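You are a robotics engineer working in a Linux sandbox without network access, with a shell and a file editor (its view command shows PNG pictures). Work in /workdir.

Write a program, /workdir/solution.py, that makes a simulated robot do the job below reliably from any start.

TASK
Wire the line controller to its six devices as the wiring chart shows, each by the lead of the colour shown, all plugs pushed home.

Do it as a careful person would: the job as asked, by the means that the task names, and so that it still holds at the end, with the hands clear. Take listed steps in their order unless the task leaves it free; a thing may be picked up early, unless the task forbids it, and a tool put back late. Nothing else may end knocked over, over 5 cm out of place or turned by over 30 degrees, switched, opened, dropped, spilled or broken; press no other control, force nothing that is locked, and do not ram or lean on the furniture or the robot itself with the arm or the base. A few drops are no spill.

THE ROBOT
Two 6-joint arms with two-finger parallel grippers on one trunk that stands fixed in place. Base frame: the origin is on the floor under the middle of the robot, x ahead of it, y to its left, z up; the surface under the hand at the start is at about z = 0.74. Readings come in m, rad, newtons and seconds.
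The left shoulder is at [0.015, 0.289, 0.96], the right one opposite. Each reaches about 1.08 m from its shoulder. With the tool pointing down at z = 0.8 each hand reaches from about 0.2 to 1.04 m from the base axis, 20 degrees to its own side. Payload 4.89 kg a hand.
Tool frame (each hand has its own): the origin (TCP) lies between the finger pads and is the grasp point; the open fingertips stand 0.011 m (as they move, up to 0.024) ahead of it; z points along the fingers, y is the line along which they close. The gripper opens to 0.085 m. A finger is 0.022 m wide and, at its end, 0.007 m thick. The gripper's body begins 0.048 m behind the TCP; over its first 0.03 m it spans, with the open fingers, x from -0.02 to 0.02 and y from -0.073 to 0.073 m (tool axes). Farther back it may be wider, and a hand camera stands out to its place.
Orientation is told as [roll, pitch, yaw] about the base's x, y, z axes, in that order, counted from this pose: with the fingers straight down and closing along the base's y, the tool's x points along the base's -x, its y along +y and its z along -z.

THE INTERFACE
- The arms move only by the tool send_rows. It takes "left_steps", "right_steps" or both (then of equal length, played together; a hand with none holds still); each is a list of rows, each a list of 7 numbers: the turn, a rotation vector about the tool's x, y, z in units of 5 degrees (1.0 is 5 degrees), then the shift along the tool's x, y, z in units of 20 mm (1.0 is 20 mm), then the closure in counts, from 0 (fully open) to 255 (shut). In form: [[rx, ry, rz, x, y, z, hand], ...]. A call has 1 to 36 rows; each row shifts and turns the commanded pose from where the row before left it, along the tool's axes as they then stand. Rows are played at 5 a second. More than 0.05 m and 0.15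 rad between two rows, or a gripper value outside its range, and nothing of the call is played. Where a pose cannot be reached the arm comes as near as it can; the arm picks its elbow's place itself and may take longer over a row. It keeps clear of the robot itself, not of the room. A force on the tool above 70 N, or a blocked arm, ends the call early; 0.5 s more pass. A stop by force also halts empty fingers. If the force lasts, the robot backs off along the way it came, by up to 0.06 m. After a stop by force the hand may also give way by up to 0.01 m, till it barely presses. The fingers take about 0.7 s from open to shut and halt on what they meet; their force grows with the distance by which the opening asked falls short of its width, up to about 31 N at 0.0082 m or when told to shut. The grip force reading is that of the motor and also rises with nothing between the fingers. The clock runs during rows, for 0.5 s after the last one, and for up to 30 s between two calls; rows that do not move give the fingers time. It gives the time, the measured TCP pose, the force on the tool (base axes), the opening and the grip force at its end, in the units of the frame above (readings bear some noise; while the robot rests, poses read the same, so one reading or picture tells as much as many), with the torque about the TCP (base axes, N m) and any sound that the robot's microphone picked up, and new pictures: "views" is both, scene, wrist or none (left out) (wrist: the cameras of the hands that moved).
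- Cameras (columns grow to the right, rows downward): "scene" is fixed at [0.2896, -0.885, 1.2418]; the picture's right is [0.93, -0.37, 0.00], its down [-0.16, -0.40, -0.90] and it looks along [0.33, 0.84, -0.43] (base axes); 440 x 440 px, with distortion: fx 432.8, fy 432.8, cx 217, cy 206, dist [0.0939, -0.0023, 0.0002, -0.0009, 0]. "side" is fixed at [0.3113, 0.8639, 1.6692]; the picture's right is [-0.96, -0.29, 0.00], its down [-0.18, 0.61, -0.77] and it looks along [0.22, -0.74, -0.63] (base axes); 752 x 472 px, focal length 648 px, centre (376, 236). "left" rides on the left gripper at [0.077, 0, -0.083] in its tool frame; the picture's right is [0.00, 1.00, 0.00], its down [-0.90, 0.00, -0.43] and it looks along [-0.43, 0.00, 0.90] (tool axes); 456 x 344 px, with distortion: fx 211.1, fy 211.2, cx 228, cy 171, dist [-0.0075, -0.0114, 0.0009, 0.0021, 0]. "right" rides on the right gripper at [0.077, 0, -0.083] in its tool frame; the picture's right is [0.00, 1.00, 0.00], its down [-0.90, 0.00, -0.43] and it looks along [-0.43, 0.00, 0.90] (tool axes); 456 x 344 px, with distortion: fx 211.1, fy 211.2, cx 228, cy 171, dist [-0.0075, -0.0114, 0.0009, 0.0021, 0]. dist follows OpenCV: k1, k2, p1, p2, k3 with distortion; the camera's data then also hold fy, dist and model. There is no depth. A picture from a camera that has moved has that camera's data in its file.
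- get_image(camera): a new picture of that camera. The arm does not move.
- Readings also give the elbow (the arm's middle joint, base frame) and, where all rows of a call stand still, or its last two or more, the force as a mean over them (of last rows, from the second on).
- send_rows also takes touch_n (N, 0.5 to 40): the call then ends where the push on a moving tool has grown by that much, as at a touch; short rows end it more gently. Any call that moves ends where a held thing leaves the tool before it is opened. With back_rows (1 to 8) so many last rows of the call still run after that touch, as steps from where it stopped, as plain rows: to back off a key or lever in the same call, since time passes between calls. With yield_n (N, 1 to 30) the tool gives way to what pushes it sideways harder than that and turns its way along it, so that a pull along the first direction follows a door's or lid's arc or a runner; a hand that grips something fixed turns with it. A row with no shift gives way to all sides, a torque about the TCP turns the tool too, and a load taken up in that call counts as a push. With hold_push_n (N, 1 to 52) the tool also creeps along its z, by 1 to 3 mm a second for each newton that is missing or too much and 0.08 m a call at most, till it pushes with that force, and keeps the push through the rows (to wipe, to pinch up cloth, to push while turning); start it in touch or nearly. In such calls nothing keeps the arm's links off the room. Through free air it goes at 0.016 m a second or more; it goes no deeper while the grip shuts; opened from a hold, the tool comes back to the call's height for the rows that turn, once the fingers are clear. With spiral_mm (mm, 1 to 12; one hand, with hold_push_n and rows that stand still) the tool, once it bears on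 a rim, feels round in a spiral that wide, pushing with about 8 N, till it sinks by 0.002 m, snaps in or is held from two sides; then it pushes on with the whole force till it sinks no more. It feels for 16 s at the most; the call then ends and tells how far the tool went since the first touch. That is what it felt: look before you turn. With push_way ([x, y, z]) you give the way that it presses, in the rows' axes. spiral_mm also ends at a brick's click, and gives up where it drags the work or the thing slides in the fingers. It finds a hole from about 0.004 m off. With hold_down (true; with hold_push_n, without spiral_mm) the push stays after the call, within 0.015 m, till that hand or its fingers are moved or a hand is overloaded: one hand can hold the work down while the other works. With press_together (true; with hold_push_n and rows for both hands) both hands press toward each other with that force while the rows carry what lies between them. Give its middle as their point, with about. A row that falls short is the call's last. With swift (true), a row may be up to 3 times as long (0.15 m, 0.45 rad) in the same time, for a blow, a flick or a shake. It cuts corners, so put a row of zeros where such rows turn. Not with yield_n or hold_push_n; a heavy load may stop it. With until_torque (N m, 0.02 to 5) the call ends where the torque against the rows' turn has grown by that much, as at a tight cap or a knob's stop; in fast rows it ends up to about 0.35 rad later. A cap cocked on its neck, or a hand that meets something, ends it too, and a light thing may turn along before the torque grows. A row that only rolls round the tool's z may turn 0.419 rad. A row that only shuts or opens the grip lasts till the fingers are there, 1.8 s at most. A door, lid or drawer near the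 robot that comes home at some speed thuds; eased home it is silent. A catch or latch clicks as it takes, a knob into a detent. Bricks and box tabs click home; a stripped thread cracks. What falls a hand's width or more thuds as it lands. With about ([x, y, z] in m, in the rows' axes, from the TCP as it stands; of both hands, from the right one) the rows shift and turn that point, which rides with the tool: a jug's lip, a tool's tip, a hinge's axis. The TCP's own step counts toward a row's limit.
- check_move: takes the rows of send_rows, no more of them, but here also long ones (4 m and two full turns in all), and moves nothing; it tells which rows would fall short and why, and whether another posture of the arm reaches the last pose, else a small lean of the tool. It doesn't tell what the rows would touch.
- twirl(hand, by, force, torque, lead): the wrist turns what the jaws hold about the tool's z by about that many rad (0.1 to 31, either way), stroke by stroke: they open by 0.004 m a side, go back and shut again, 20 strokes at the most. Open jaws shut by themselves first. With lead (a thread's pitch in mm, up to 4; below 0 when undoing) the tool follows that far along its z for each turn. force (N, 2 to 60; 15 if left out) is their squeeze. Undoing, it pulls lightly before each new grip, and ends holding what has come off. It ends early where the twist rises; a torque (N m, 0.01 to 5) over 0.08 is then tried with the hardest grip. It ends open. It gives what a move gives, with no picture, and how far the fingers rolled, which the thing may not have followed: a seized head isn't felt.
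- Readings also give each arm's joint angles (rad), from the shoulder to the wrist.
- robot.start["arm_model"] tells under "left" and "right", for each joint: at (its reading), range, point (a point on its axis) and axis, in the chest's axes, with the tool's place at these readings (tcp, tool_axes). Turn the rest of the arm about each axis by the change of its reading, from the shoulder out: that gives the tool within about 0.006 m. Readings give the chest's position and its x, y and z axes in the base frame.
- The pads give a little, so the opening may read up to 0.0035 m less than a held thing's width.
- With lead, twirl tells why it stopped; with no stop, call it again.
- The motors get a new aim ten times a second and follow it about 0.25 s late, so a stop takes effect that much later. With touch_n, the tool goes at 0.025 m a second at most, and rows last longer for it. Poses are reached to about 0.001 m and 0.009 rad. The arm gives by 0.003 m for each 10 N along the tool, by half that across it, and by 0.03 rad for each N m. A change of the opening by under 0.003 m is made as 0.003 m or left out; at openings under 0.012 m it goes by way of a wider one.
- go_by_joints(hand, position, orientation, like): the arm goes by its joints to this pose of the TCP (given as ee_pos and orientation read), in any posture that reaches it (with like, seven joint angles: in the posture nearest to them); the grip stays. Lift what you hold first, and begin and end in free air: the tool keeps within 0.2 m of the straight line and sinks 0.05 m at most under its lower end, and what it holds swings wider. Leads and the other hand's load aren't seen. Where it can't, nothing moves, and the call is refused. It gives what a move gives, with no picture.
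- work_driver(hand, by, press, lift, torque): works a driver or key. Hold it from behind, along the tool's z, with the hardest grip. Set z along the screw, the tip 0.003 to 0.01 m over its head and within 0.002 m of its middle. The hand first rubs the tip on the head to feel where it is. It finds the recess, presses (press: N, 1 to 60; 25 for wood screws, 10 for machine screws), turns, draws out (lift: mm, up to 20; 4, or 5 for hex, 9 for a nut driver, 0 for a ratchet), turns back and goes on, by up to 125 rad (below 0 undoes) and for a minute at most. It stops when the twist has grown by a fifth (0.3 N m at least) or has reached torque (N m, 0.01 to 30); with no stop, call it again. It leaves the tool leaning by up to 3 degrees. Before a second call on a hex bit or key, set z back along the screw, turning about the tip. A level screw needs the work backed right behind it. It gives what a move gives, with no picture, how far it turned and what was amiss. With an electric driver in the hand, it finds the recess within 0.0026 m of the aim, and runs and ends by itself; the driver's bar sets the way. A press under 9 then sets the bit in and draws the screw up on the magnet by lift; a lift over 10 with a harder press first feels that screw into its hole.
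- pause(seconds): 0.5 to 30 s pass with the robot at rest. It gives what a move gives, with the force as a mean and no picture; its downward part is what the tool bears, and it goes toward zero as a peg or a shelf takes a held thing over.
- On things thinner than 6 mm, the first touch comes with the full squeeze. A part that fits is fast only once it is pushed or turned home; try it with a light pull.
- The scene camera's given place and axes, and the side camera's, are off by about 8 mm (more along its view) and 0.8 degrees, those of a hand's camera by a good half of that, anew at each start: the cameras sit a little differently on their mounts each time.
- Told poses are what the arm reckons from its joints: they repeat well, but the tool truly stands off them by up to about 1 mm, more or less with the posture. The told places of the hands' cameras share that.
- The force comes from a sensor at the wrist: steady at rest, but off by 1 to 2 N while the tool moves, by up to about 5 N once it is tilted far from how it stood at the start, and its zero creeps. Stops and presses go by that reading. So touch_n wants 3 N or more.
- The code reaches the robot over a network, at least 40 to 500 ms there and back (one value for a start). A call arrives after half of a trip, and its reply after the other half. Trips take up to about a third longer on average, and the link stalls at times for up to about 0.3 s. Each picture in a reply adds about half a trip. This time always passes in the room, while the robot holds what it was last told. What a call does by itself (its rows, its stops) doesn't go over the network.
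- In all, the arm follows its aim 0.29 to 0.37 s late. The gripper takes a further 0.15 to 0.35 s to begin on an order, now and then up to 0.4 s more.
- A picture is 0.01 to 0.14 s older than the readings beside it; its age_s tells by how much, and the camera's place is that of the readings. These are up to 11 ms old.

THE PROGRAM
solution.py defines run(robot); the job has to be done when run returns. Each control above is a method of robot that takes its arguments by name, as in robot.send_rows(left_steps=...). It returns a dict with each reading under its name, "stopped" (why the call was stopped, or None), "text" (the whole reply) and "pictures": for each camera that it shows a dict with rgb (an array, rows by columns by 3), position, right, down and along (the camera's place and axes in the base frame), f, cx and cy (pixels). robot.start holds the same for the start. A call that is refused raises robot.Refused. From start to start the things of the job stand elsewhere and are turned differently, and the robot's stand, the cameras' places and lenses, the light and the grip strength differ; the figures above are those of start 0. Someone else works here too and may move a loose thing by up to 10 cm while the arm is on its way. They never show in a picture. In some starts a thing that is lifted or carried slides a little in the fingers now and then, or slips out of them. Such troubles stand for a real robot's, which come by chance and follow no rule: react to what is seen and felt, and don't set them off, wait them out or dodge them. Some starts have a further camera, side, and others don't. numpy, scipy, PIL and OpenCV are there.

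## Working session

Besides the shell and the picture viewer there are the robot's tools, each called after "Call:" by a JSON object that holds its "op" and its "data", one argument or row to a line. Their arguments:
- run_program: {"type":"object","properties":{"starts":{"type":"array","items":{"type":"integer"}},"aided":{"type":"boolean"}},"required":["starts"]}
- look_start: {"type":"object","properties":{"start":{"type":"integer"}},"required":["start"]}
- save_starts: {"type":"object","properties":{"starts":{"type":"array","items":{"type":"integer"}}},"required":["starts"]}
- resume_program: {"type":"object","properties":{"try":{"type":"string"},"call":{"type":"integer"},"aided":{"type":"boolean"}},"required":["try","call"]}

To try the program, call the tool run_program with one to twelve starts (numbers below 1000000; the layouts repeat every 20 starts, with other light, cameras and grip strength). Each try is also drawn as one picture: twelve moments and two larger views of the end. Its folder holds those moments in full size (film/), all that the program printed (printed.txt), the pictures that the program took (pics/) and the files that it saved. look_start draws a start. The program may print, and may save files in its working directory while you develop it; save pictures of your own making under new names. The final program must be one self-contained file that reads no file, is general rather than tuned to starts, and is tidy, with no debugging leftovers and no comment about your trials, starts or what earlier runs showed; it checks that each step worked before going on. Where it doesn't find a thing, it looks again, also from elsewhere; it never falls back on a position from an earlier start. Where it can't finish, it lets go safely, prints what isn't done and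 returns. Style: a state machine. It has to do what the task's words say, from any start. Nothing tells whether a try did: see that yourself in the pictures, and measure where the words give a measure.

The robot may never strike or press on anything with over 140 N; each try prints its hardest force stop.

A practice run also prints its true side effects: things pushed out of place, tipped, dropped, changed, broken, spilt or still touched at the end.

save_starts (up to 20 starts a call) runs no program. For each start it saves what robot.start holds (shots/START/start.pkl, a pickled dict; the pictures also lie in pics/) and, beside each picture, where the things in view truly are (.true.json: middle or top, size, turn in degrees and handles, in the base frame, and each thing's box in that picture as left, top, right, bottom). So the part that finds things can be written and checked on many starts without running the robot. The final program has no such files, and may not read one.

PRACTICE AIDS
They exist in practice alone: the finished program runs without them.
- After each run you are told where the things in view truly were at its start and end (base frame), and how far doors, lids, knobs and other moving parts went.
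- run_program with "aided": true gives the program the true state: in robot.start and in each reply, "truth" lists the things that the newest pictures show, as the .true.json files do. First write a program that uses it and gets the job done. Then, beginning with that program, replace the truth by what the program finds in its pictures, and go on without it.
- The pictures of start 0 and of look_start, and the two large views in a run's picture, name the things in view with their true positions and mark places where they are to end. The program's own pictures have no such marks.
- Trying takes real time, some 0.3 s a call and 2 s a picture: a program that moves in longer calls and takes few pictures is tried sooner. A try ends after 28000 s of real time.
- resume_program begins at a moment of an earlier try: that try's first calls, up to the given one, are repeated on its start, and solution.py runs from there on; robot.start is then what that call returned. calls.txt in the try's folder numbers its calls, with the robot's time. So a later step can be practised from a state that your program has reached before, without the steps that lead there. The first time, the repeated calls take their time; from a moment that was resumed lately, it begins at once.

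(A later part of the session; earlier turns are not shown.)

```bash
cd /workdir && ls && wc -l src/*.py
```

```text
dev
pics
runs
shots
solution.py
src
src_013
src_015
src_016
src_021
start0
tmp
   56 src/a_head.py
  102 src/b_view.py
  133 src/c_board.py
  171 src/d_leads.py
   73 src/e_chart.py
  169 src/f_arm.py
   94 src/g_plan.py
  577 src/h_job.py
 1375 total
```

```bash
cd /workdir && sed -n 1,420p src/h_job.py
```

```text
# ---------------------------------------------------------------- the job

SAFE_HEIGHT, HANG_HEIGHT = 0.22, 0.52
MOST_LOOKS, MOST_PUSHES, MOST_MISHAPS = 24, 5, 40
INSPECTION = ((0.0, -0.6), (0.5, -0.6), (0.5, -0.3), (0.0, -0.3), (-0.5, -0.3), (-0.5, -0.6), (-0.9, -0.6), (0.9, -0.6))
SEARCH = [np.zeros(3)] + [0.0028 * heading(np.pi * k / 3) for k in (3, 0, 2, 5, 1, 4)]
# Ways down with a hanging lead: the share of the way gone, the height, and the share of the hand's turn.
LAYING = ((0.0, 0.38, 0.0), (0.3, 0.33, 0.4), (0.6, 0.24, 0.8), (0.8, 0.13, 1.0), (0.9, 0.06, 1.0), (0.94, 0.025, 1.0),
          (1.0, 0.018, 1.0))
TRAILING = ((0.0, 0.33, 0.0), (0.35, 0.29, 0.0), (0.65, 0.24, 0.3), (0.85, 0.19, 0.7), (0.95, 0.14, 1.0))


class GiveUp(Exception):
    """The job cannot be finished."""


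class Wire:
    """One row of the chart. Its device's socket is filled first, then its port."""

    def __init__(self, port, colour, device):
        self.colour, self.device, self.port = colour, device, 6 + port
        self.looks = self.failures = 0


class Job:
    """The state machine: each state does one step, checks it, and returns the next state."""

    def __init__(self, robot):
        self.rig = Rig(robot)
        self.arms = self.rig.arms
        self.port_arm = self.arms[1]
        self.board = self.bench = self.wire = self.arm = self.plug = self.grasp = self.seat = self.tail = None
        self.fruitless = self.pushes = self.mishaps = 0
        self.seats, self.unseen = {}, None
        self.board_views, self.wires, self.to_park, self.sightings, self.misses = [], [], [], [], []

    # -- getting to know the bench

    def find_board(self):
        for x in (0.62, 0.74, 0.50):
            self.rig.play({arm: [Pose.looking(np.array([x, 0.24 * arm.side, BENCH_Z]), 0.38, 0.0, 0.1)]
                           for arm in self.arms}, still=2)
            self.board = spot_board([self.rig.view(arm) for arm in self.arms])
            if self.board:
                return self.measure_board
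        raise GiveUp('the board was not found')

    def measure_board(self):
        stands = [(0.09, 1.2, 0.0), (0.09, -0.3, -0.55), (-0.09, -0.8, 0.0), (-0.09, 0.5, -0.55), (0.0, 0.9, -0.5),
                  (0.0, 0.0, 0.15), (0.0, -0.3, -0.3), (0.05, 0.8, 0.1), (-0.05, 0.2, -0.1)]
        for arm in self.arms:
            self.use(arm)
            views, arm.board = [], None
            for offset, turn, tilt in stands:
                target = self.board.to_base([0.06, offset * arm.side, PORT_TOP])
                yaw = bearing(target - arm.shoulder) + turn * arm.side
                pose = arm.first_in_reach(Pose.looking(target, 0.26, yaw, tilt - lean) for lean in (0.0, 0.2, 0.4))
                if arm.board is None and pose:
                    views.append(self.rig.view_from(arm, pose))
                    arm.board = calibrate(views, self.board) if len(views) > 4 else None
            if arm.board is None:
                raise GiveUp(f'the {arm.name} camera did not make out the sockets')
            balance_colours(views, arm.board)
            self.board, self.board_views = arm.board, views
        return self.study_chart

    def study_chart(self):
        target = self.board.to_base([0.27, 0.02, 0.12])
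        for distance in (0.33, 0.38, 0.30):
            view = self.rig.view_from(self.arm, Pose.looking(target, distance, self.board.yaw, -0.85, rise=0.26))
            chart = locate_chart(view, self.board)
            if chart is None:
                continue
            target = chart.to_base(chart_spots((0,), (60,)).mean(axis=(0, 1)))
            rows = read_chart(view, chart, self.board_views, self.board)
            if rows:
                self.wires = [Wire(port, *row) for port, row in enumerate(rows)]
                self.bench = Bench(self.board, chart)
                print('chart:', ', '.join(f'port {w.port - 5} {w.colour} to device {w.device + 1}' for w in self.wires))
                return self.plan_work
        raise GiveUp('the chart could not be read')

    def plan_work(self):
        """Leads that lie across the board go aside first."""
        self.scan(list(COLOURS))
        for wire in self.wires[1:]:
            loops = [[plug.along(-back) for back in (0.05, 0.1, 0.15, 0.2)] for plug in self.sightings
                     if plug.colour == wire.colour]
            if loops and within(self.board.to_local(np.mean(loops, axis=0)), PLATE, 0.005).any():
                self.to_park.append(wire)
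        debug('park', [w.colour for w in self.to_park])  # DEV
        return self.next_plug

    # -- taking a plug

    def next_plug(self):
        """The ports are filled in their order, since the hand needs the room over the later ones."""
        waiting = [wire for wire in self.to_park + self.wires
                   if wire.looks < MOST_LOOKS and wire.port > max(self.bench.filled, default=0)]
        if self.rig.heard('pop') or (not waiting and self.unseen is None):
            return self.inspect
        if not waiting:
            return self.finish
        if self.wire is not waiting[0]:
            self.wire, self.fruitless = waiting[0], 0
        return self.unplug if self.tethered() and self.fruitless > 3 else self.find_plug

    def find_plug(self):
        """Look closely at the likeliest place of the lead, and choose the best grasp there."""
        self.wire.looks += 1
        self.fruitless += 1
        if not self.seen_plugs():
            self.scan([self.wire.colour])
        if not self.seen_plugs():
            return self.next_plug
        hint = max(self.seen_plugs(), key=lambda plug: plug.score - self.missed(plug))
        self.use(min(self.arms, key=lambda arm: (not self.suits(arm, hint), np.linalg.norm(hint.centre - arm.shoulder))))
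        view = self.look_at(hint)
        options = [(cost + self.missed(thing, grasp.tilt) + 30 * max(0.0, -self.bench.clearance(grasp)), thing, grasp)
                   for cost, thing, grasp in self.grasps(view, hint) if self.arm.reaches(grasp, grasp.raised(0.1))]
        debug('option', [(type(p).__name__, round(g.tilt, 1), round(float(c), 2)) for c, p, g in sorted(options, key=lambda o: o[0])[:4]])  # DEV
        if not options:
            self.misses.append((hint, 0.0))
            return self.next_plug
        _, self.plug, self.grasp = min(options, key=lambda option: option[0])
        return self.take_cord if isinstance(self.plug, Cord) else self.take_plug

    def take_plug(self):
        """Measure the plug from aside and once more from just above, then close on it."""
        arm, first, grasp = self.arm, self.plug, self.grasp
        arm.grip = NARROW
        standoff = grasp.shifted(0.03 * UP - 0.04 * grasp.axes[:, 2])
        asides = [standoff.shifted(0.05 * UP + across * grasp.axes[:, 1]) for across in (0.15, -0.15)]
        asides.sort(key=lambda pose: -np.linalg.norm(pose.place - self.board.to_base([0.15, 0.0, 0.0])))
        asides = [pose for pose in asides if arm.reaches(pose) and self.bench.clearance(pose) > 0.02]
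        views = [self.rig.view_from(arm, pose) for pose in asides[:1]] + [self.rig.view_from(arm, standoff.raised(0.04), standoff)]
        plug, pitch = fit_lying_plug(views, first.colour, first.centre, FROM_TWO_SIDES if asides else FROM_ABOVE[1:], bearing(first.way))
        debug('second look', ((plug.centre - first.centre)[:2] * 1000).round(1), round(np.degrees(np.cross(first.way, plug.way)[2]), 1), round(plug.score, 2), 'p', round(np.degrees(pitch)), len(views))  # DEV
        if plug.score < 0.6:
            return self.give_way
        self.plug = plug
        self.grasp = Pose.putting((first.centre - grasp.place) @ grasp.axes, plug.centre,
                                  grasp.yaw + np.cross(first.way, plug.way)[2], grasp.tilt)
        raised = 0.0012 + max(1.5 * np.sin(pitch), -0.5 * np.sin(pitch)) * HALF_BODY
        if not self.close_on(0.0025 if grasp.tilt else 0.0055, raised if grasp.tilt and not -0.12 < pitch < 0.02 else 0.0):
            return self.give_way
        if grasp.tilt == 0:
            return self.lay_out
        return self.carry_to_port if self.tethered() else self.carry_to_device

    def take_cord(self):
        self.arm.grip = NARROW
        self.rig.go(self.arm, self.grasp.raised(0.1))
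        return self.lay_out if self.close_on(0.002) else self.give_way

    def give_way(self):
        """Note a grasp that did not work, and rise from it."""
        self.misses.append((self.plug, self.grasp.tilt))
        self.let_go()
        return self.next_plug

    def unplug(self):
        """The free plug cannot be had where it lies: draw its twin out of the device again, to trail the lead anew."""
        arm, seat, plug = self.seats[self.wire.device]
        self.use(arm)
        self.wire.looks += 1
        arm.grip = AJAR
        back = seat.shifted(-0.07 * seat.axes[:, 2])
        self.rig.go(arm, *self.way_to(arm, back.raised(0.13)), back)
        self.rig.go(arm, seat, step=0.008)
        self.rig.set_grip(arm, SHUT)
        if arm.gap < 0.0137:
            self.bench.filled.remove(self.wire.device)
        if not arm.grips(plug):
            self.withdraw()
            return self.find_plug
        self.take_up(plug)
        self.rig.go(arm, seat.raised(0.03), step=0.004, still=2)
        self.rig.forget('pop')
        return self.carry_to_device

    # -- carrying it

    def lay_out(self):
        """Lay the held plug where it can be taken at a slant, and a loose lead straight behind it."""
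        arm = self.arm
        plug, pose, aloft = self.place_to_lay()
        whole = not isinstance(arm.held, Cord)
        if self.tethered():
            near = pose.shifted(-0.08 * plug.way)
            self.rig.go(arm, arm.aim.raised(0.12), near.raised(0.16), near.raised(0.07), step=0.035, still=2)
            if self.rig.go(arm, pose.raised(0.018), step=0.005, touch_n=4):
                pose = pose.shifted((arm.place - pose.place) * [1, 1, 0] - 0.015 * plug.way)
                self.rig.go(arm, pose.raised(0.018))
        else:
            self.hoist(aloft)
            self.rig.go(arm, *descent(aloft, pose, LAYING), step=0.03)
        self.rig.go(arm, pose.raised(-0.006), step=0.002, touch_n=4)
        self.rig.go(arm, arm.aim.raised(0.001))
        self.let_go()
        peek(self, 'laid')  # DEV
        if whole:
            self.sightings.append(plug)
        if self.wire in self.to_park:
            self.to_park.remove(self.wire)
        return self.next_plug

    def carry_to_device(self):
        """Let the lead hang, and trail its other plug to a bare place before the board."""
        path, self.tail = self.route(self.arm)
        self.hoist(path[0])
        self.rig.go(self.arm, *path[1:], step=0.03)
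        peek(self, 'trailed')  # DEV
        return self.line_up

    def carry_to_port(self):
        """Lift the plug over its twin, so that the slack falls between the devices and the controller."""
        arm, seat = self.arm, self.port_pose()
        apex = seat.shifted(arm.board.to_base(SOCKETS[self.wire.device]) - arm.board.to_base(SOCKETS[self.wire.port]))
        apex = arm.first_in_reach(apex.raised(height) for height in (0.27, 0.22, 0.17)) or apex.raised(0.13)
        self.rig.go(arm, arm.aim.raised(0.10), apex, seat.raised(0.13), step=0.035)
        peek(self, 'lifted')  # DEV
        return self.line_up

    # -- plugging it in

    def line_up(self):
        """See how the plug sits in the fingers; one that has slid too far back is laid down and taken anew."""
        arm = self.arm
        if self.rig.heard('pop') and self.tethered():
            return self.lay_out
        mouth, yaw = arm.board.to_base(SOCKETS[self.socket()]), arm.aim.yaw
        view = self.rig.view_from(arm, Pose.putting(arm.held.along(TO_TIP), mouth + 0.04 * UP - 0.013 * heading(yaw), yaw, -SLANT))
        arm.held.centre = arm.held.along(slide_in_fingers(view, self.held_plug()) or 0.0)
        tip = arm.held.along(TO_TIP)
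        self.seat = Pose.putting(tip, mouth, yaw, -SLANT)
        debug('protrusion', round((tip - FINGER_CORNER * [-1, 1, 1]) @ arm.held.way * 1000, 1))  # DEV
        return self.sweep if (tip - FINGER_CORNER * [-1, 1, 1]) @ arm.held.way > 0.0105 else self.lay_out

    def sweep(self):
        """Set the pin down beside the socket and sweep cords off it: in a ring, and after each failed push along a new line."""
        arm, seat = self.arm, self.seat
        path = [-0.013 * heading(seat.yaw + turn) for turn in np.linspace(0, 2 * np.pi, 9)]
        if self.wire.failures:
            way = heading(seat.yaw + 2.4 * self.wire.failures)
            reach = next((far for far in (0.045, 0.035, 0.025) if self.bench.clearance(seat.shifted(far * way)) > 0.004), 0.015)
            path = [-0.013 * way, reach * way, reach * way + 0.02 * UP, 0.02 * UP]
        self.rig.go(arm, seat.shifted(path[0] + 0.007 * UP), step=0.015)
        touched = self.rig.go(arm, seat.shifted(path[0] - 0.005 * UP), step=0.001, touch_n=4)
        floor = seat.raised(arm.place[2] - seat.place[2] + 0.0005 if touched else 0.0)
        debug('floor', touched, round((floor.place - seat.place)[2] * 1000, 1))  # DEV
        self.rig.go(arm, *(floor.shifted(shift) for shift in path), seat.raised(0.002), step=0.006, still=3)
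        self.rig.view(arm)  # DEV
        self.seat = seat.shifted((seat.axes - arm.axes) @ arm.held.along(TO_TIP))
        return self.push_in

    def push_in(self):
        """Feel for the hole, right the plug against it, and push until it snaps home."""
        arm, seat = self.arm, self.seat
        rest = arm.force  # DEV
        self.rig.forget('snap')
        for shift in SEARCH:
            aim = seat.shifted(turn_z(seat.yaw) @ shift)
            debug('try', shift * 1000)  # DEV
            self.rig.go(arm, aim.raised(0.002), aim.raised(-0.0055), step=0.002, still=3, pushing=True)
            note_press(self, 0.0055, rest)  # DEV
            if aim.place[2] - arm.place[2] > 0.0015:
                break
            self.rig.go(arm, aim.raised(0.002), step=0.004)
        else:
            return self.back_off
        self.rig.go(arm, aim.raised(-0.009), aim.toward(seat, 1.3).raised(-0.009), step=0.002, pushing=True)
        for pose in (seat.raised(-0.0165), seat.raised(-0.0185), aim.raised(-0.0185)):
            self.rig.go(arm, pose, step=0.003, still=3, pushing=True)
            note_press(self, seat.place[2] - pose.place[2], rest)  # DEV
            if self.rig.heard('snap'):
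                return self.leave_plug
        return self.back_off

    def back_off(self):
        """After a push that failed: lift the plug and swing it aside, so that the slack falls anew; in the end, take it anew."""
        arm, seat = self.arm, self.seat
        self.pushes += 1
        self.wire.failures += 1
        self.rig.go(arm, arm.aim.raised(seat.place[2] + 0.008 - arm.aim.place[2]), step=0.004)
        self.rig.view(arm)  # DEV
        peek(self, 'failed')  # DEV
        aside = self.board.axes @ [-0.05, 0.04 * (-1) ** self.pushes, 0.0]
        self.rig.go(arm, seat.raised(0.09), seat.shifted(aside + 0.16 * UP), seat.raised(0.09))
        return self.line_up if self.pushes < MOST_PUSHES else self.lay_out

    def leave_plug(self):
        arm, index = self.arm, self.socket()
        self.rig.go(arm, arm.aim.shifted(arm.place - arm.aim.place))
        self.bench.filled.add(index)
        self.wire.failures = 0
        self.seats[index], self.unseen = (arm, arm.aim, arm.held), None
        self.withdraw()
        peek(self, 'left')  # DEV
        if index == self.wire.device:
            self.sightings.append(self.tail)
        return self.next_plug

    # -- checking, and ending

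    def inspect(self):
        """Look at the board from several sides for the plugs that were put in; after a pop, those not seen are out."""
        arm, filled = self.port_arm, self.bench.filled
        self.use(arm)
        arm.grip = OPEN
        unseen = {index: wire.colour for wire in self.wires for index in (wire.device, wire.port) if index in filled}
        for turn, tilt in INSPECTION:
            pose = Pose.looking(self.board.to_base([0.06, -0.06 * turn, 0.07]), 0.25, self.board.yaw + turn, tilt)
            if unseen and arm.reaches(pose):
                view = self.rig.view_from(arm, *self.way_to(arm, pose))
                unseen = {index: colour for index, colour in unseen.items()
                          if not stands_in(view, arm.board.to_base(SOCKETS[index]), colour)}
        debug('note unseen', unseen)  # DEV
        if self.rig.heard('pop'):
            filled.difference_update(unseen)
        self.rig.forget('pop')
        self.unseen = unseen
        return self.next_plug

    def recover(self):
        """After a mishap: lay down what is still in the hand, or rise and look again."""
        self.mishaps += 1
        if self.mishaps > MOST_MISHAPS:
            raise GiveUp('the hands could not move freely')
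        if self.bench is None:
            return self.find_board
        self.rig.go(self.arm, self.arm.aim.raised(0.03), step=0.01, still=3)
        if self.arm.held and self.arm.grips(self.arm.held):
            return self.lay_out
        self.let_go()
        self.sightings = []
        return self.next_plug

    def finish(self):
        """Set down what is still in the hand, clear both hands, and tell what is not done."""
        arm = self.arm
        with contextlib.suppress(Mishap):
            if arm and arm.held:
                low = Pose(self.board.to_base([-0.17, 0.0, 0.08]), arm.aim.yaw, arm.aim.tilt)
                self.rig.go(arm, *self.way_to(arm, low))
                self.rig.go(arm, low.raised(-0.07), step=0.004, touch_n=4)
                self.let_go()
            self.use(None)
        if not self.wires:
            print('not done: no lead is plugged in')
        for wire in self.wires:
            for end, index in (('device', wire.device), ('port', wire.port)):
                if index not in self.bench.filled:
                    print(f'not done: the {wire.colour} lead is not in its {end}')
                elif self.unseen is None or index in self.unseen:
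                    print(f'unsure: the {wire.colour} lead snapped into its {end}, but was not seen there afterwards')
        print(f'{len(self.bench.filled) if self.bench else 0} of {len(SOCKETS)} plugs are home')

    # -- moves that the states share

    def use(self, arm):
        """Make one arm the working one, and send the other out of its way."""
        idle = [other for other in self.arms if other is not arm and np.linalg.norm(other.place - other.rest.place) > 0.02]
        if idle:
            self.rig.play({other: self.way_to(other, other.rest) for other in idle})
        self.arm = arm

    @staticmethod
    def way_to(arm, pose):
        """Waypoints to a pose that pass over everything on the bench."""
        lifts = [max(0.0, BENCH_Z + SAFE_HEIGHT - end.place[2]) for end in (arm.aim, pose)]
        if np.linalg.norm(arm.place - pose.place) < 0.12:
            return [pose]
        return [end.raised(lift) for end, lift in zip((arm.aim, pose), lifts) if lift > 0.01] + [pose]

    def close_on(self, slack, raised=0.0):
        """Come down to the bench round the chosen plug or cord and close on it; tells whether it is held.

        A plug whose cord holds its rear up is taken that much higher and then pressed flat.
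        """
        arm, grasp = self.arm, self.grasp
        self.rig.go(arm, grasp.raised(0.018))
        self.rig.go(arm, grasp.raised(-0.006), step=0.002, touch_n=4)
        landed = arm.aim
        height = landed.place[2] - grasp.place[2]
        debug('touch at', round(height * 1000, 1))  # DEV
        if height > slack:
            return False
        self.rig.go(arm, landed.raised(0.0005 + raised), step=0.004)
        self.rig.set_grip(arm, SHUT)
        if raised and arm.grips(self.plug):
            self.rig.go(arm, landed.raised(-0.009), step=0.003, still=2, pushing=True)
            debug('note flat', round((arm.place - landed.place)[2] * 1000, 1), arm.force)  # DEV
            self.rig.go(arm, landed.raised(max(0.0, arm.place[2] - landed.place[2]) + 0.0005), step=0.004)
        if not arm.grips(self.plug):
            debug('note gap', arm.gap)  # DEV
            return False
        self.plug.centre[2] += height
        self.take_up(self.plug.seen_from(Pose(arm.place, landed.yaw, landed.tilt)))
        debug('held', arm.held.centre, arm.held.way, arm.gap)  # DEV
        self.rig.view_from(arm, arm.aim.raised(0.03))  # DEV
        return True

    def take_up(self, held):
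        self.arm.held, self.fruitless, self.pushes = held, 0, 0
        self.sightings = [plug for plug in self.sightings if plug.colour != held.colour]

    def withdraw(self):
        """Open the fingers and leave a socket."""
        arm = self.arm
        self.rig.set_grip(arm, AJAR)
        arm.held = None
        back = arm.aim.shifted(-0.07 * arm.aim.axes[:, 2])
        self.rig.go(arm, back, back.raised(0.13), step=0.03)

    def let_go(self):
        arm = self.arm
        self.rig.set_grip(arm, NARROW)
        arm.held = None
        self.rig.go(arm, arm.aim.raised(max(0.01, BENCH_Z + 0.14 - arm.place[2])))
```

```bash
cd /workdir && sed -n 420,600p src/h_job.py; cat src/f_arm.py
```

```text
        self.rig.go(arm, arm.aim.raised(max(0.01, BENCH_Z + 0.14 - arm.place[2])))

    def hoist(self, aloft):
        """Lift the held lead clear of everything, then carry it over to a pose."""
        arm = self.arm
        spots = [aloft.toward(arm.aim, share).place for share in (1.0, 0.8, 0.6, 0.3, 0.0)]
        above = next(filter(None, (held_aloft(arm, spot, HANG_HEIGHT, arm.aim.yaw) for spot in spots)), aloft)
        self.rig.go(arm, arm.aim.raised(0.12), above)
        self.rig.go(arm, aloft, gentle=True, still=2)
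        peek(self, 'aloft')  # DEV

    def scan(self, colours):
        """Look the bench over with both hands, from other places each time; failing its plugs, note a loose lead's cord."""
        self.sightings = [plug for plug in self.sightings if plug.colour not in colours]
        aside, looks = 0.07 * heading(2.4 * self.fruitless) * (self.fruitless > 1), []
        for x in (0.0, -0.2):
            for arm in self.arms:
                arm.grip = OPEN
            poses = {arm: Pose.looking(self.board.to_base(aside + [x, 0.27 * arm.side, 0.0]), 0.34, 0.0, 0.15) for arm in self.arms}
            self.rig.play({arm: self.way_to(arm, pose) for arm, pose in poses.items()}, still=2)
            for arm in self.arms:
                view = self.rig.view(arm)
                self.bench.note(view)
                area = (max(x - 0.22, BENCH_AREA[0]), x + 0.28, *((-0.08, 0.46) if arm.side > 0 else (-0.62, 0.08)))
                self.sightings += lying_plugs(view, self.bench, arm.board, colours, area)
                looks.append((view, self.bench, arm.board, colours[0], area))
        self.sightings = distinct(self.sightings)
        if self.wire and not self.seen_plugs() and not self.tethered():
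            self.sightings += [cord for look in looks for cord in lying_cords(*look)]
        debug('scan', [(p.colour, p.centre[:2].round(3).tolist(), round(float(p.score), 2)) for p in self.sightings[:14]])  # DEV

    def look_at(self, hint):
        """Look closely at where a plug was seen, and note the plugs of its colour that lie there now."""
        arm = self.arm
        yaw = upright_grasp(hint).yaw
        poses = [Pose.looking(hint.centre, 0.24, turn * yaw, tilt) for tilt in (0.2, -0.1, -0.4) for turn in (1, 0)]
        arm.grip = OPEN
        view = self.rig.view_from(arm, *self.way_to(arm, arm.first_in_reach(poses) or poses[-1]))
        self.bench.note(view)
        self.sightings = [plug for plug in self.sightings
                          if plug.colour != hint.colour or np.linalg.norm(plug.centre - hint.centre) > 0.1]
        self.sightings += lying_plugs(view, self.bench, arm.board, [hint.colour], self.round_about(hint))
        return view

    # -- judging what can be done

    def tethered(self):
        return self.wire.device in self.bench.filled

    def socket(self):
        return self.wire.port if self.tethered() else self.wire.device

    def round_about(self, hint):
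        x, y, _ = self.board.to_local(hint.centre)
        return x - 0.14, x + 0.14, y - 0.14, y + 0.14

    def grasps(self, view, hint):
        """The ways to take the lead near a hint, with their costs: a plug at a slant, a plug from above, or its cord."""
        near = [plug for plug in self.seen_plugs() if np.linalg.norm(plug.centre - hint.centre) < 0.06]
        for plug in near:
            for grasp in [upright_grasp(plug)] + [slanted_grasp(plug)] * self.suits(self.arm, plug):
                grasp, clutter = finger_room(view, plug, grasp)
                yield (4 * clutter if grasp.tilt else 0.5 + 1.5 * clutter) - plug.score, plug, grasp
        if not self.tethered() and (near or isinstance(hint, Cord)):
            for cord in lying_cords(view, self.bench, self.arm.board, hint.colour, self.round_about(hint)):
                offset = hint.centre - cord.centre
                cord.way *= np.copysign(1, offset @ cord.way)
                if all(np.linalg.norm(cord.centre - plug.centre) > 0.04 for plug in self.seen_plugs()):
                    yield 0.75 - cord.score + 3 * np.linalg.norm(offset), cord, upright_grasp(cord)

    def seen_plugs(self):
        return [plug for plug in self.sightings if plug.colour == self.wire.colour]

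    def missed(self, plug, tilt=None):
        """A penalty for the grasps that have failed at this place."""
        return 0.6 * sum(np.linalg.norm(plug.centre - other.centre) < 0.01 and tilt in (None, tried) for other, tried in self.misses)

    def held_plug(self):
        arm = self.arm
        return Plug(arm.held.colour, arm.place + arm.axes @ arm.held.centre, arm.axes @ arm.held.way)

    def suits(self, arm, plug):
        """Whether this arm can take the plug at a slant as it lies, and put it in."""
        return self.wire not in self.to_park and self.can_slant(arm, plug) and (
            arm is self.port_arm if self.tethered() else self.route(arm) is not None)

    def can_slant(self, arm, plug):
        grasp = slanted_grasp(plug)
        return bool(abs(grasp.yaw) < 2.0 and arm.reaches(grasp, grasp.raised(0.12)) and self.bench.clearance(grasp) > 0.006)

    def port_pose(self):
        """At a port the hand leans along the row, over the ports that are still empty."""
        board = self.port_arm.board
        return Pose.putting(FINGERTIP, board.to_base(SOCKETS[self.wire.port] + 0.02 * UP), board.yaw + np.pi / 2, -SLANT)

    def route(self, arm):
        """The arm's way to the device, and where the lead's other plug comes to lie; None if there is no way."""
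        socket, options = arm.board.to_base(SOCKETS[self.wire.device] * [1, 1, 0]), []
        first_yaw = self.board.yaw - arm.side * 1.9
        ends = [Pose.putting(FINGERTIP, socket + (DEVICE_TOP + 0.018) * UP, self.board.yaw - arm.side * turn, -SLANT)
                for turn in (0.6, 0.5, 0.4, 0.3)]
        end = next((end for end in ends if self.bench.clearance(end) > 0), ends[-1])
        for angle in np.radians([10, 20, 30, 40, 50]):
            way = heading(self.board.yaw + np.pi + arm.side * angle)
            tail = Plug(self.wire.colour, socket + PLUG_RADIUS * UP + 0.28 * way, way)
            aloft = Pose.putting(FINGERTIP, socket + 0.34 * way - 0.07 * heading(first_yaw) + 0.48 * UP, first_yaw, -SLANT)
            path = [aloft, *descent(aloft, end, TRAILING)]
            if arm.reaches(*path, end) and self.can_slant(self.port_arm, tail):
                clutter = self.bench.clutter(beside(tail.centre, way, stencil(range(-60, 81, 5), range(-40, 41, 5)))).mean()
                options.append((5 * clutter + abs(angle - 0.6) / 3, path, tail))
        return min(options, key=lambda option: option[0])[1:] if options else None

    def place_to_lay(self):
        """A bare place for the held plug: the plug there, the hand's pose there, and its pose over the lead's far end."""
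        arm, parking = self.arm, self.wire in self.to_park
        if self.tethered():
            angles = self.board.yaw + np.pi + np.radians(np.repeat(np.arange(-60, 61, 10), 3))
            ways, radii = np.array([heading(angle) for angle in angles]), np.resize([0.24, 0.26, 0.28], len(angles))
            centres = self.board.to_base(SOCKETS[self.wire.device] * [1, 1, 0] + PLUG_RADIUS * UP) + ways * radii[:, None]
            costs = 0.2 * np.abs(angles - np.pi) + 2 * radii
        else:
            spots = self.board.to_base(grid((-0.32, -0.04, -0.52, 0.38), PLUG_RADIUS, 0.02).reshape(-1, 3))
            angles = np.repeat(np.pi + np.radians(np.arange(-105, 106, 15)), len(spots))
            centres, ways = np.resize(spots, (len(angles), 3)), np.c_[np.cos(angles), np.sin(angles), 0 * angles]
            lanes = beside(centres, ways, stencil(range(-440, -20, 6), (-15, 0, 15)))
            local = self.board.to_local(lanes)
            barred = within(local, PLATE, 0.02) | (local[..., 0] > 0.17) | (local[..., 0] < -0.36) | (within(local, BEFORE_BOARD) & parking)
            costs = 100.0 * barred.any(axis=1) + 3 * self.bench.clutter(lanes).mean(axis=1)
            costs += 3 * self.bench.clutter(beside(centres, ways, stencil(range(-450, -370, 8), range(-32, 33, 8)))).mean(axis=1)
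            costs += 0.3 * np.linalg.norm(centres - self.board.to_base([-0.22, 0.0, 0.0]), axis=1) * (not parking)
            costs += 1.0 * within(local, BEFORE_BOARD, 0.09).mean(axis=1) * parking
        costs += 8 * self.bench.clutter(beside(centres, ways, stencil(range(-50, 41, 6), range(-36, 37, 6)))).mean(axis=1)
        tilt = np.arctan2(arm.held.way[2], abs(arm.held.way[0])) * np.sign(arm.held.way[0])
        for choice in np.argsort(costs)[:(costs < 100).sum()]:
            plug = Plug(self.wire.colour, centres[choice], ways[choice])
            pose = Pose.putting(arm.held.centre, plug.centre, bearing(-np.sign(arm.held.way[0]) * plug.way), tilt)
            aloft = self.tethered() or held_aloft(arm, plug.along(-0.40), HANG_HEIGHT - 0.03, pose.yaw)
            if aloft and arm.reaches(pose, pose.raised(0.12)) and self.bench.clearance(pose) > 0.01 and (
                    parking or any(self.suits(other, plug) for other in self.arms)):
                debug('lay at', plug.centre, round(np.degrees(bearing(plug.way))), round(costs[choice], 2))  # DEV
                return plug, pose, aloft
        raise GiveUp('there is no room to lay a lead down')


def run(robot):
    job = Job(robot)
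    state = job.find_board
    while state:
        note_state(job, state)  # DEV
        try:
            state = state()
        except Mishap as mishap:
            print('mishap:', mishap)
            state = job.recover
        except GiveUp as reason:
            print('giving up:', reason)
            state = job.finish
    dump(job)  # DEV
# ---------------------------------------------------------------- the arms

SLANT = np.radians(45)
OPEN, AJAR, NARROW, SHUT = 0, 175, 194, 255
FINGERTIP = np.array([0.0, 0.0, 0.024])
FINGER_CORNER = np.array([-0.011, 0.0, 0.024])


class Mishap(Exception):
    """A move did not go as planned."""


class Pose:
    """A pose of the tool, which never rolls sideways."""

    def __init__(self, place, yaw=0.0, tilt=0.0):
        self.place, self.yaw, self.tilt = np.array(place, float), float(yaw), float(tilt)
        self.axes = tool_axes(yaw, tilt)

    @classmethod
    def putting(cls, point, at, yaw, tilt):
        """The pose that puts a point of the tool's frame at a place."""
        return cls(at - tool_axes(yaw, tilt) @ point, yaw, tilt)

    @classmethod
    def looking(cls, target, distance, yaw, tilt, rise=0.22):
        """The pose whose camera has the target rise radians off its axis, on the side away from the fingers."""
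        ray = np.array([-np.sin(0.445 - rise), 0.0, np.cos(0.445 - rise)])
        return cls.putting(CAMERA_AT + distance * ray, target, yaw, tilt)

    def shifted(self, shift):
        return Pose(self.place + shift, self.yaw, self.tilt)

    def raised(self, height):
        return self.shifted(height * UP)

    def toward(self, other, share):
        return Pose(*((1 - share) * mine + share * its for mine, its in
                      ((self.place, other.place), (self.yaw, other.yaw), (self.tilt, other.tilt))))


class Arm:
    def __init__(self, name, start):
        self.name, self.side = name, SIDE[name]
        self.shoulder = np.array(start['chest position']) + start['arm_model'][name]['point'][0]
        self.rest = Pose([0.36, 0.60 * self.side, BENCH_Z + 0.34])
        self.camera, self.board, self.grip, self.held = Camera(), None, OPEN, None
        self.read(start)
        self.take_bearings(turn_too=True)

    def read(self, reply):
        self.place = np.array(reply[self.name + '_ee_pos'])
        self.axes = Rotation.from_euler('xyz', reply[self.name + '_orientation']).as_matrix() @ DOWN
        self.force = np.array(reply[self.name + '_wrist_force'])
        self.gap = reply[self.name + '_finger_gap']

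    def take_bearings(self, turn_too):
        """Count the next rows from where the tool really stands."""
        if turn_too:
            yaw = np.arctan2(-self.axes[0, 1], self.axes[1, 1])
            self.aim = Pose(self.place, yaw, np.arctan2(self.axes[2, 0], -self.axes[2, 2]))
            self.aim.axes = self.axes
        self.aim = copy.copy(self.aim)
        self.aim.place = self.place

    def reaches(self, *poses):
        for pose in poses:
            fingers = pose.axes[:, 2]
            wrist = pose.place - 0.242 * fingers - self.shoulder
            radius = np.hypot(*wrist[:2])
            if radius < 0.25 or wrist[0] < 0.12 or np.hypot(wrist[0], wrist[1] + 2 * self.shoulder[1]) < 0.35:
                return False
            plane = bearing(wrist) + self.side * np.arcsin(0.127 / radius)
            normal = heading(plane + np.pi / 2)
            span = np.linalg.norm(wrist - (wrist @ normal) * normal - 0.1 * unit(np.cross(fingers, normal)))
            if not 0.2 < span < 0.805 or abs(pose.yaw - plane) > 2.6:
                return False
        return True

    def first_in_reach(self, poses):
        return next((pose for pose in poses if self.reaches(pose)), None)

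    def rows(self, waypoints, step, gentle):
        """Rows through the waypoints; gentle ones gather and lose speed, so that a hanging lead hardly swings."""
        rows = []
        for goal in waypoints:
            origin = self.aim
            turn = np.hypot(goal.yaw - origin.yaw, goal.tilt - origin.tilt)
            count = max(np.linalg.norm(goal.place - origin.place) / step, turn / 0.13, 1)
            shares = np.linspace(0, 1, 1 + int(np.ceil(count * (1.58 if gentle else 1))))[1:]
            for share in (1 - np.cos(np.pi * shares)) / 2 if gentle else shares:
                pose = origin.toward(goal, share)
                twist = Rotation.from_matrix(self.aim.axes.T @ pose.axes).as_rotvec(degrees=True) / 5
                shift = self.aim.axes.T @ (pose.place - self.aim.place) / 0.02
                rows.append([*map(float, twist), *map(float, shift), self.grip])
                self.aim = pose
        return rows

    def grips(self, thing):
        return 0.001 < self.gap < 0.0095 if isinstance(thing, Cord) else 0.0105 < self.gap < 0.0137


class Rig:
    """The robot: plays rows for one hand or both, and takes pictures."""

    def __init__(self, robot):
        self.robot = robot
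        self.arms = [Arm(name, robot.start) for name in HANDS]
        self.sounds = ''

    def play(self, moves, step=0.045, gentle=False, still=0, pushing=False, **options):
        """Move each arm through its waypoints; tells whether the call ended at a touch."""
        rows = {arm: arm.rows(waypoints, step, gentle) for arm, waypoints in moves.items()}
        count = max(map(len, rows.values())) + still
        for arm in rows:
            rows[arm] += [[0.0] * 6 + [arm.grip]] * (count - len(rows[arm]))
        for first in range(0, count, 36):
            try:
                reply = self.robot.send_rows(**{arm.name + '_steps': rows[arm][first:first + 36] for arm in rows}, **options)
            except self.robot.Refused as refusal:
                for arm in rows:
                    arm.take_bearings(turn_too=True)
                raise Mishap(refusal) from None
            self.listen(reply)
            for arm in self.arms:
                arm.read(reply)
            trace(self, moves, reply)  # DEV
            if reply['stopped']:
                touched = 'touch_n' in options and 'as was asked' in reply['stopped']
                for arm in self.arms:
                    arm.take_bearings(turn_too=not (touched and arm in rows))
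                if touched:
                    return True
                raise Mishap(reply['stopped'])
        for arm in rows:
            short = np.linalg.norm(arm.place - arm.aim.place) > 0.015
            if short or not pushing:
                arm.take_bearings(turn_too=Rotation.from_matrix(arm.axes.T @ arm.aim.axes).magnitude() > 0.012)
            if short:
                raise Mishap(f'the {arm.name} hand fell short')
        return False

    def listen(self, reply):
        self.sounds += ' '.join(line for line in reply['text'].splitlines() if 'heard' in line)

    def heard(self, sound):
        return sound in self.sounds

    def forget(self, sound):
        self.sounds = self.sounds.replace(sound, '')

    def go(self, arm, *waypoints, **options):
        return self.play({arm: waypoints}, **options)

    def set_grip(self, arm, grip):
        arm.grip = grip
        self.go(arm, still=4)

    def view(self, arm):
        reply = self.robot.get_image(camera=arm.name)
        self.listen(reply)
        keep(self, arm, reply)  # DEV
        return View(reply['pictures'][arm.name], arm.camera, arm.gap)

    def view_from(self, arm, *waypoints):
        self.go(arm, *waypoints, still=2)
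        return self.view(arm)
```

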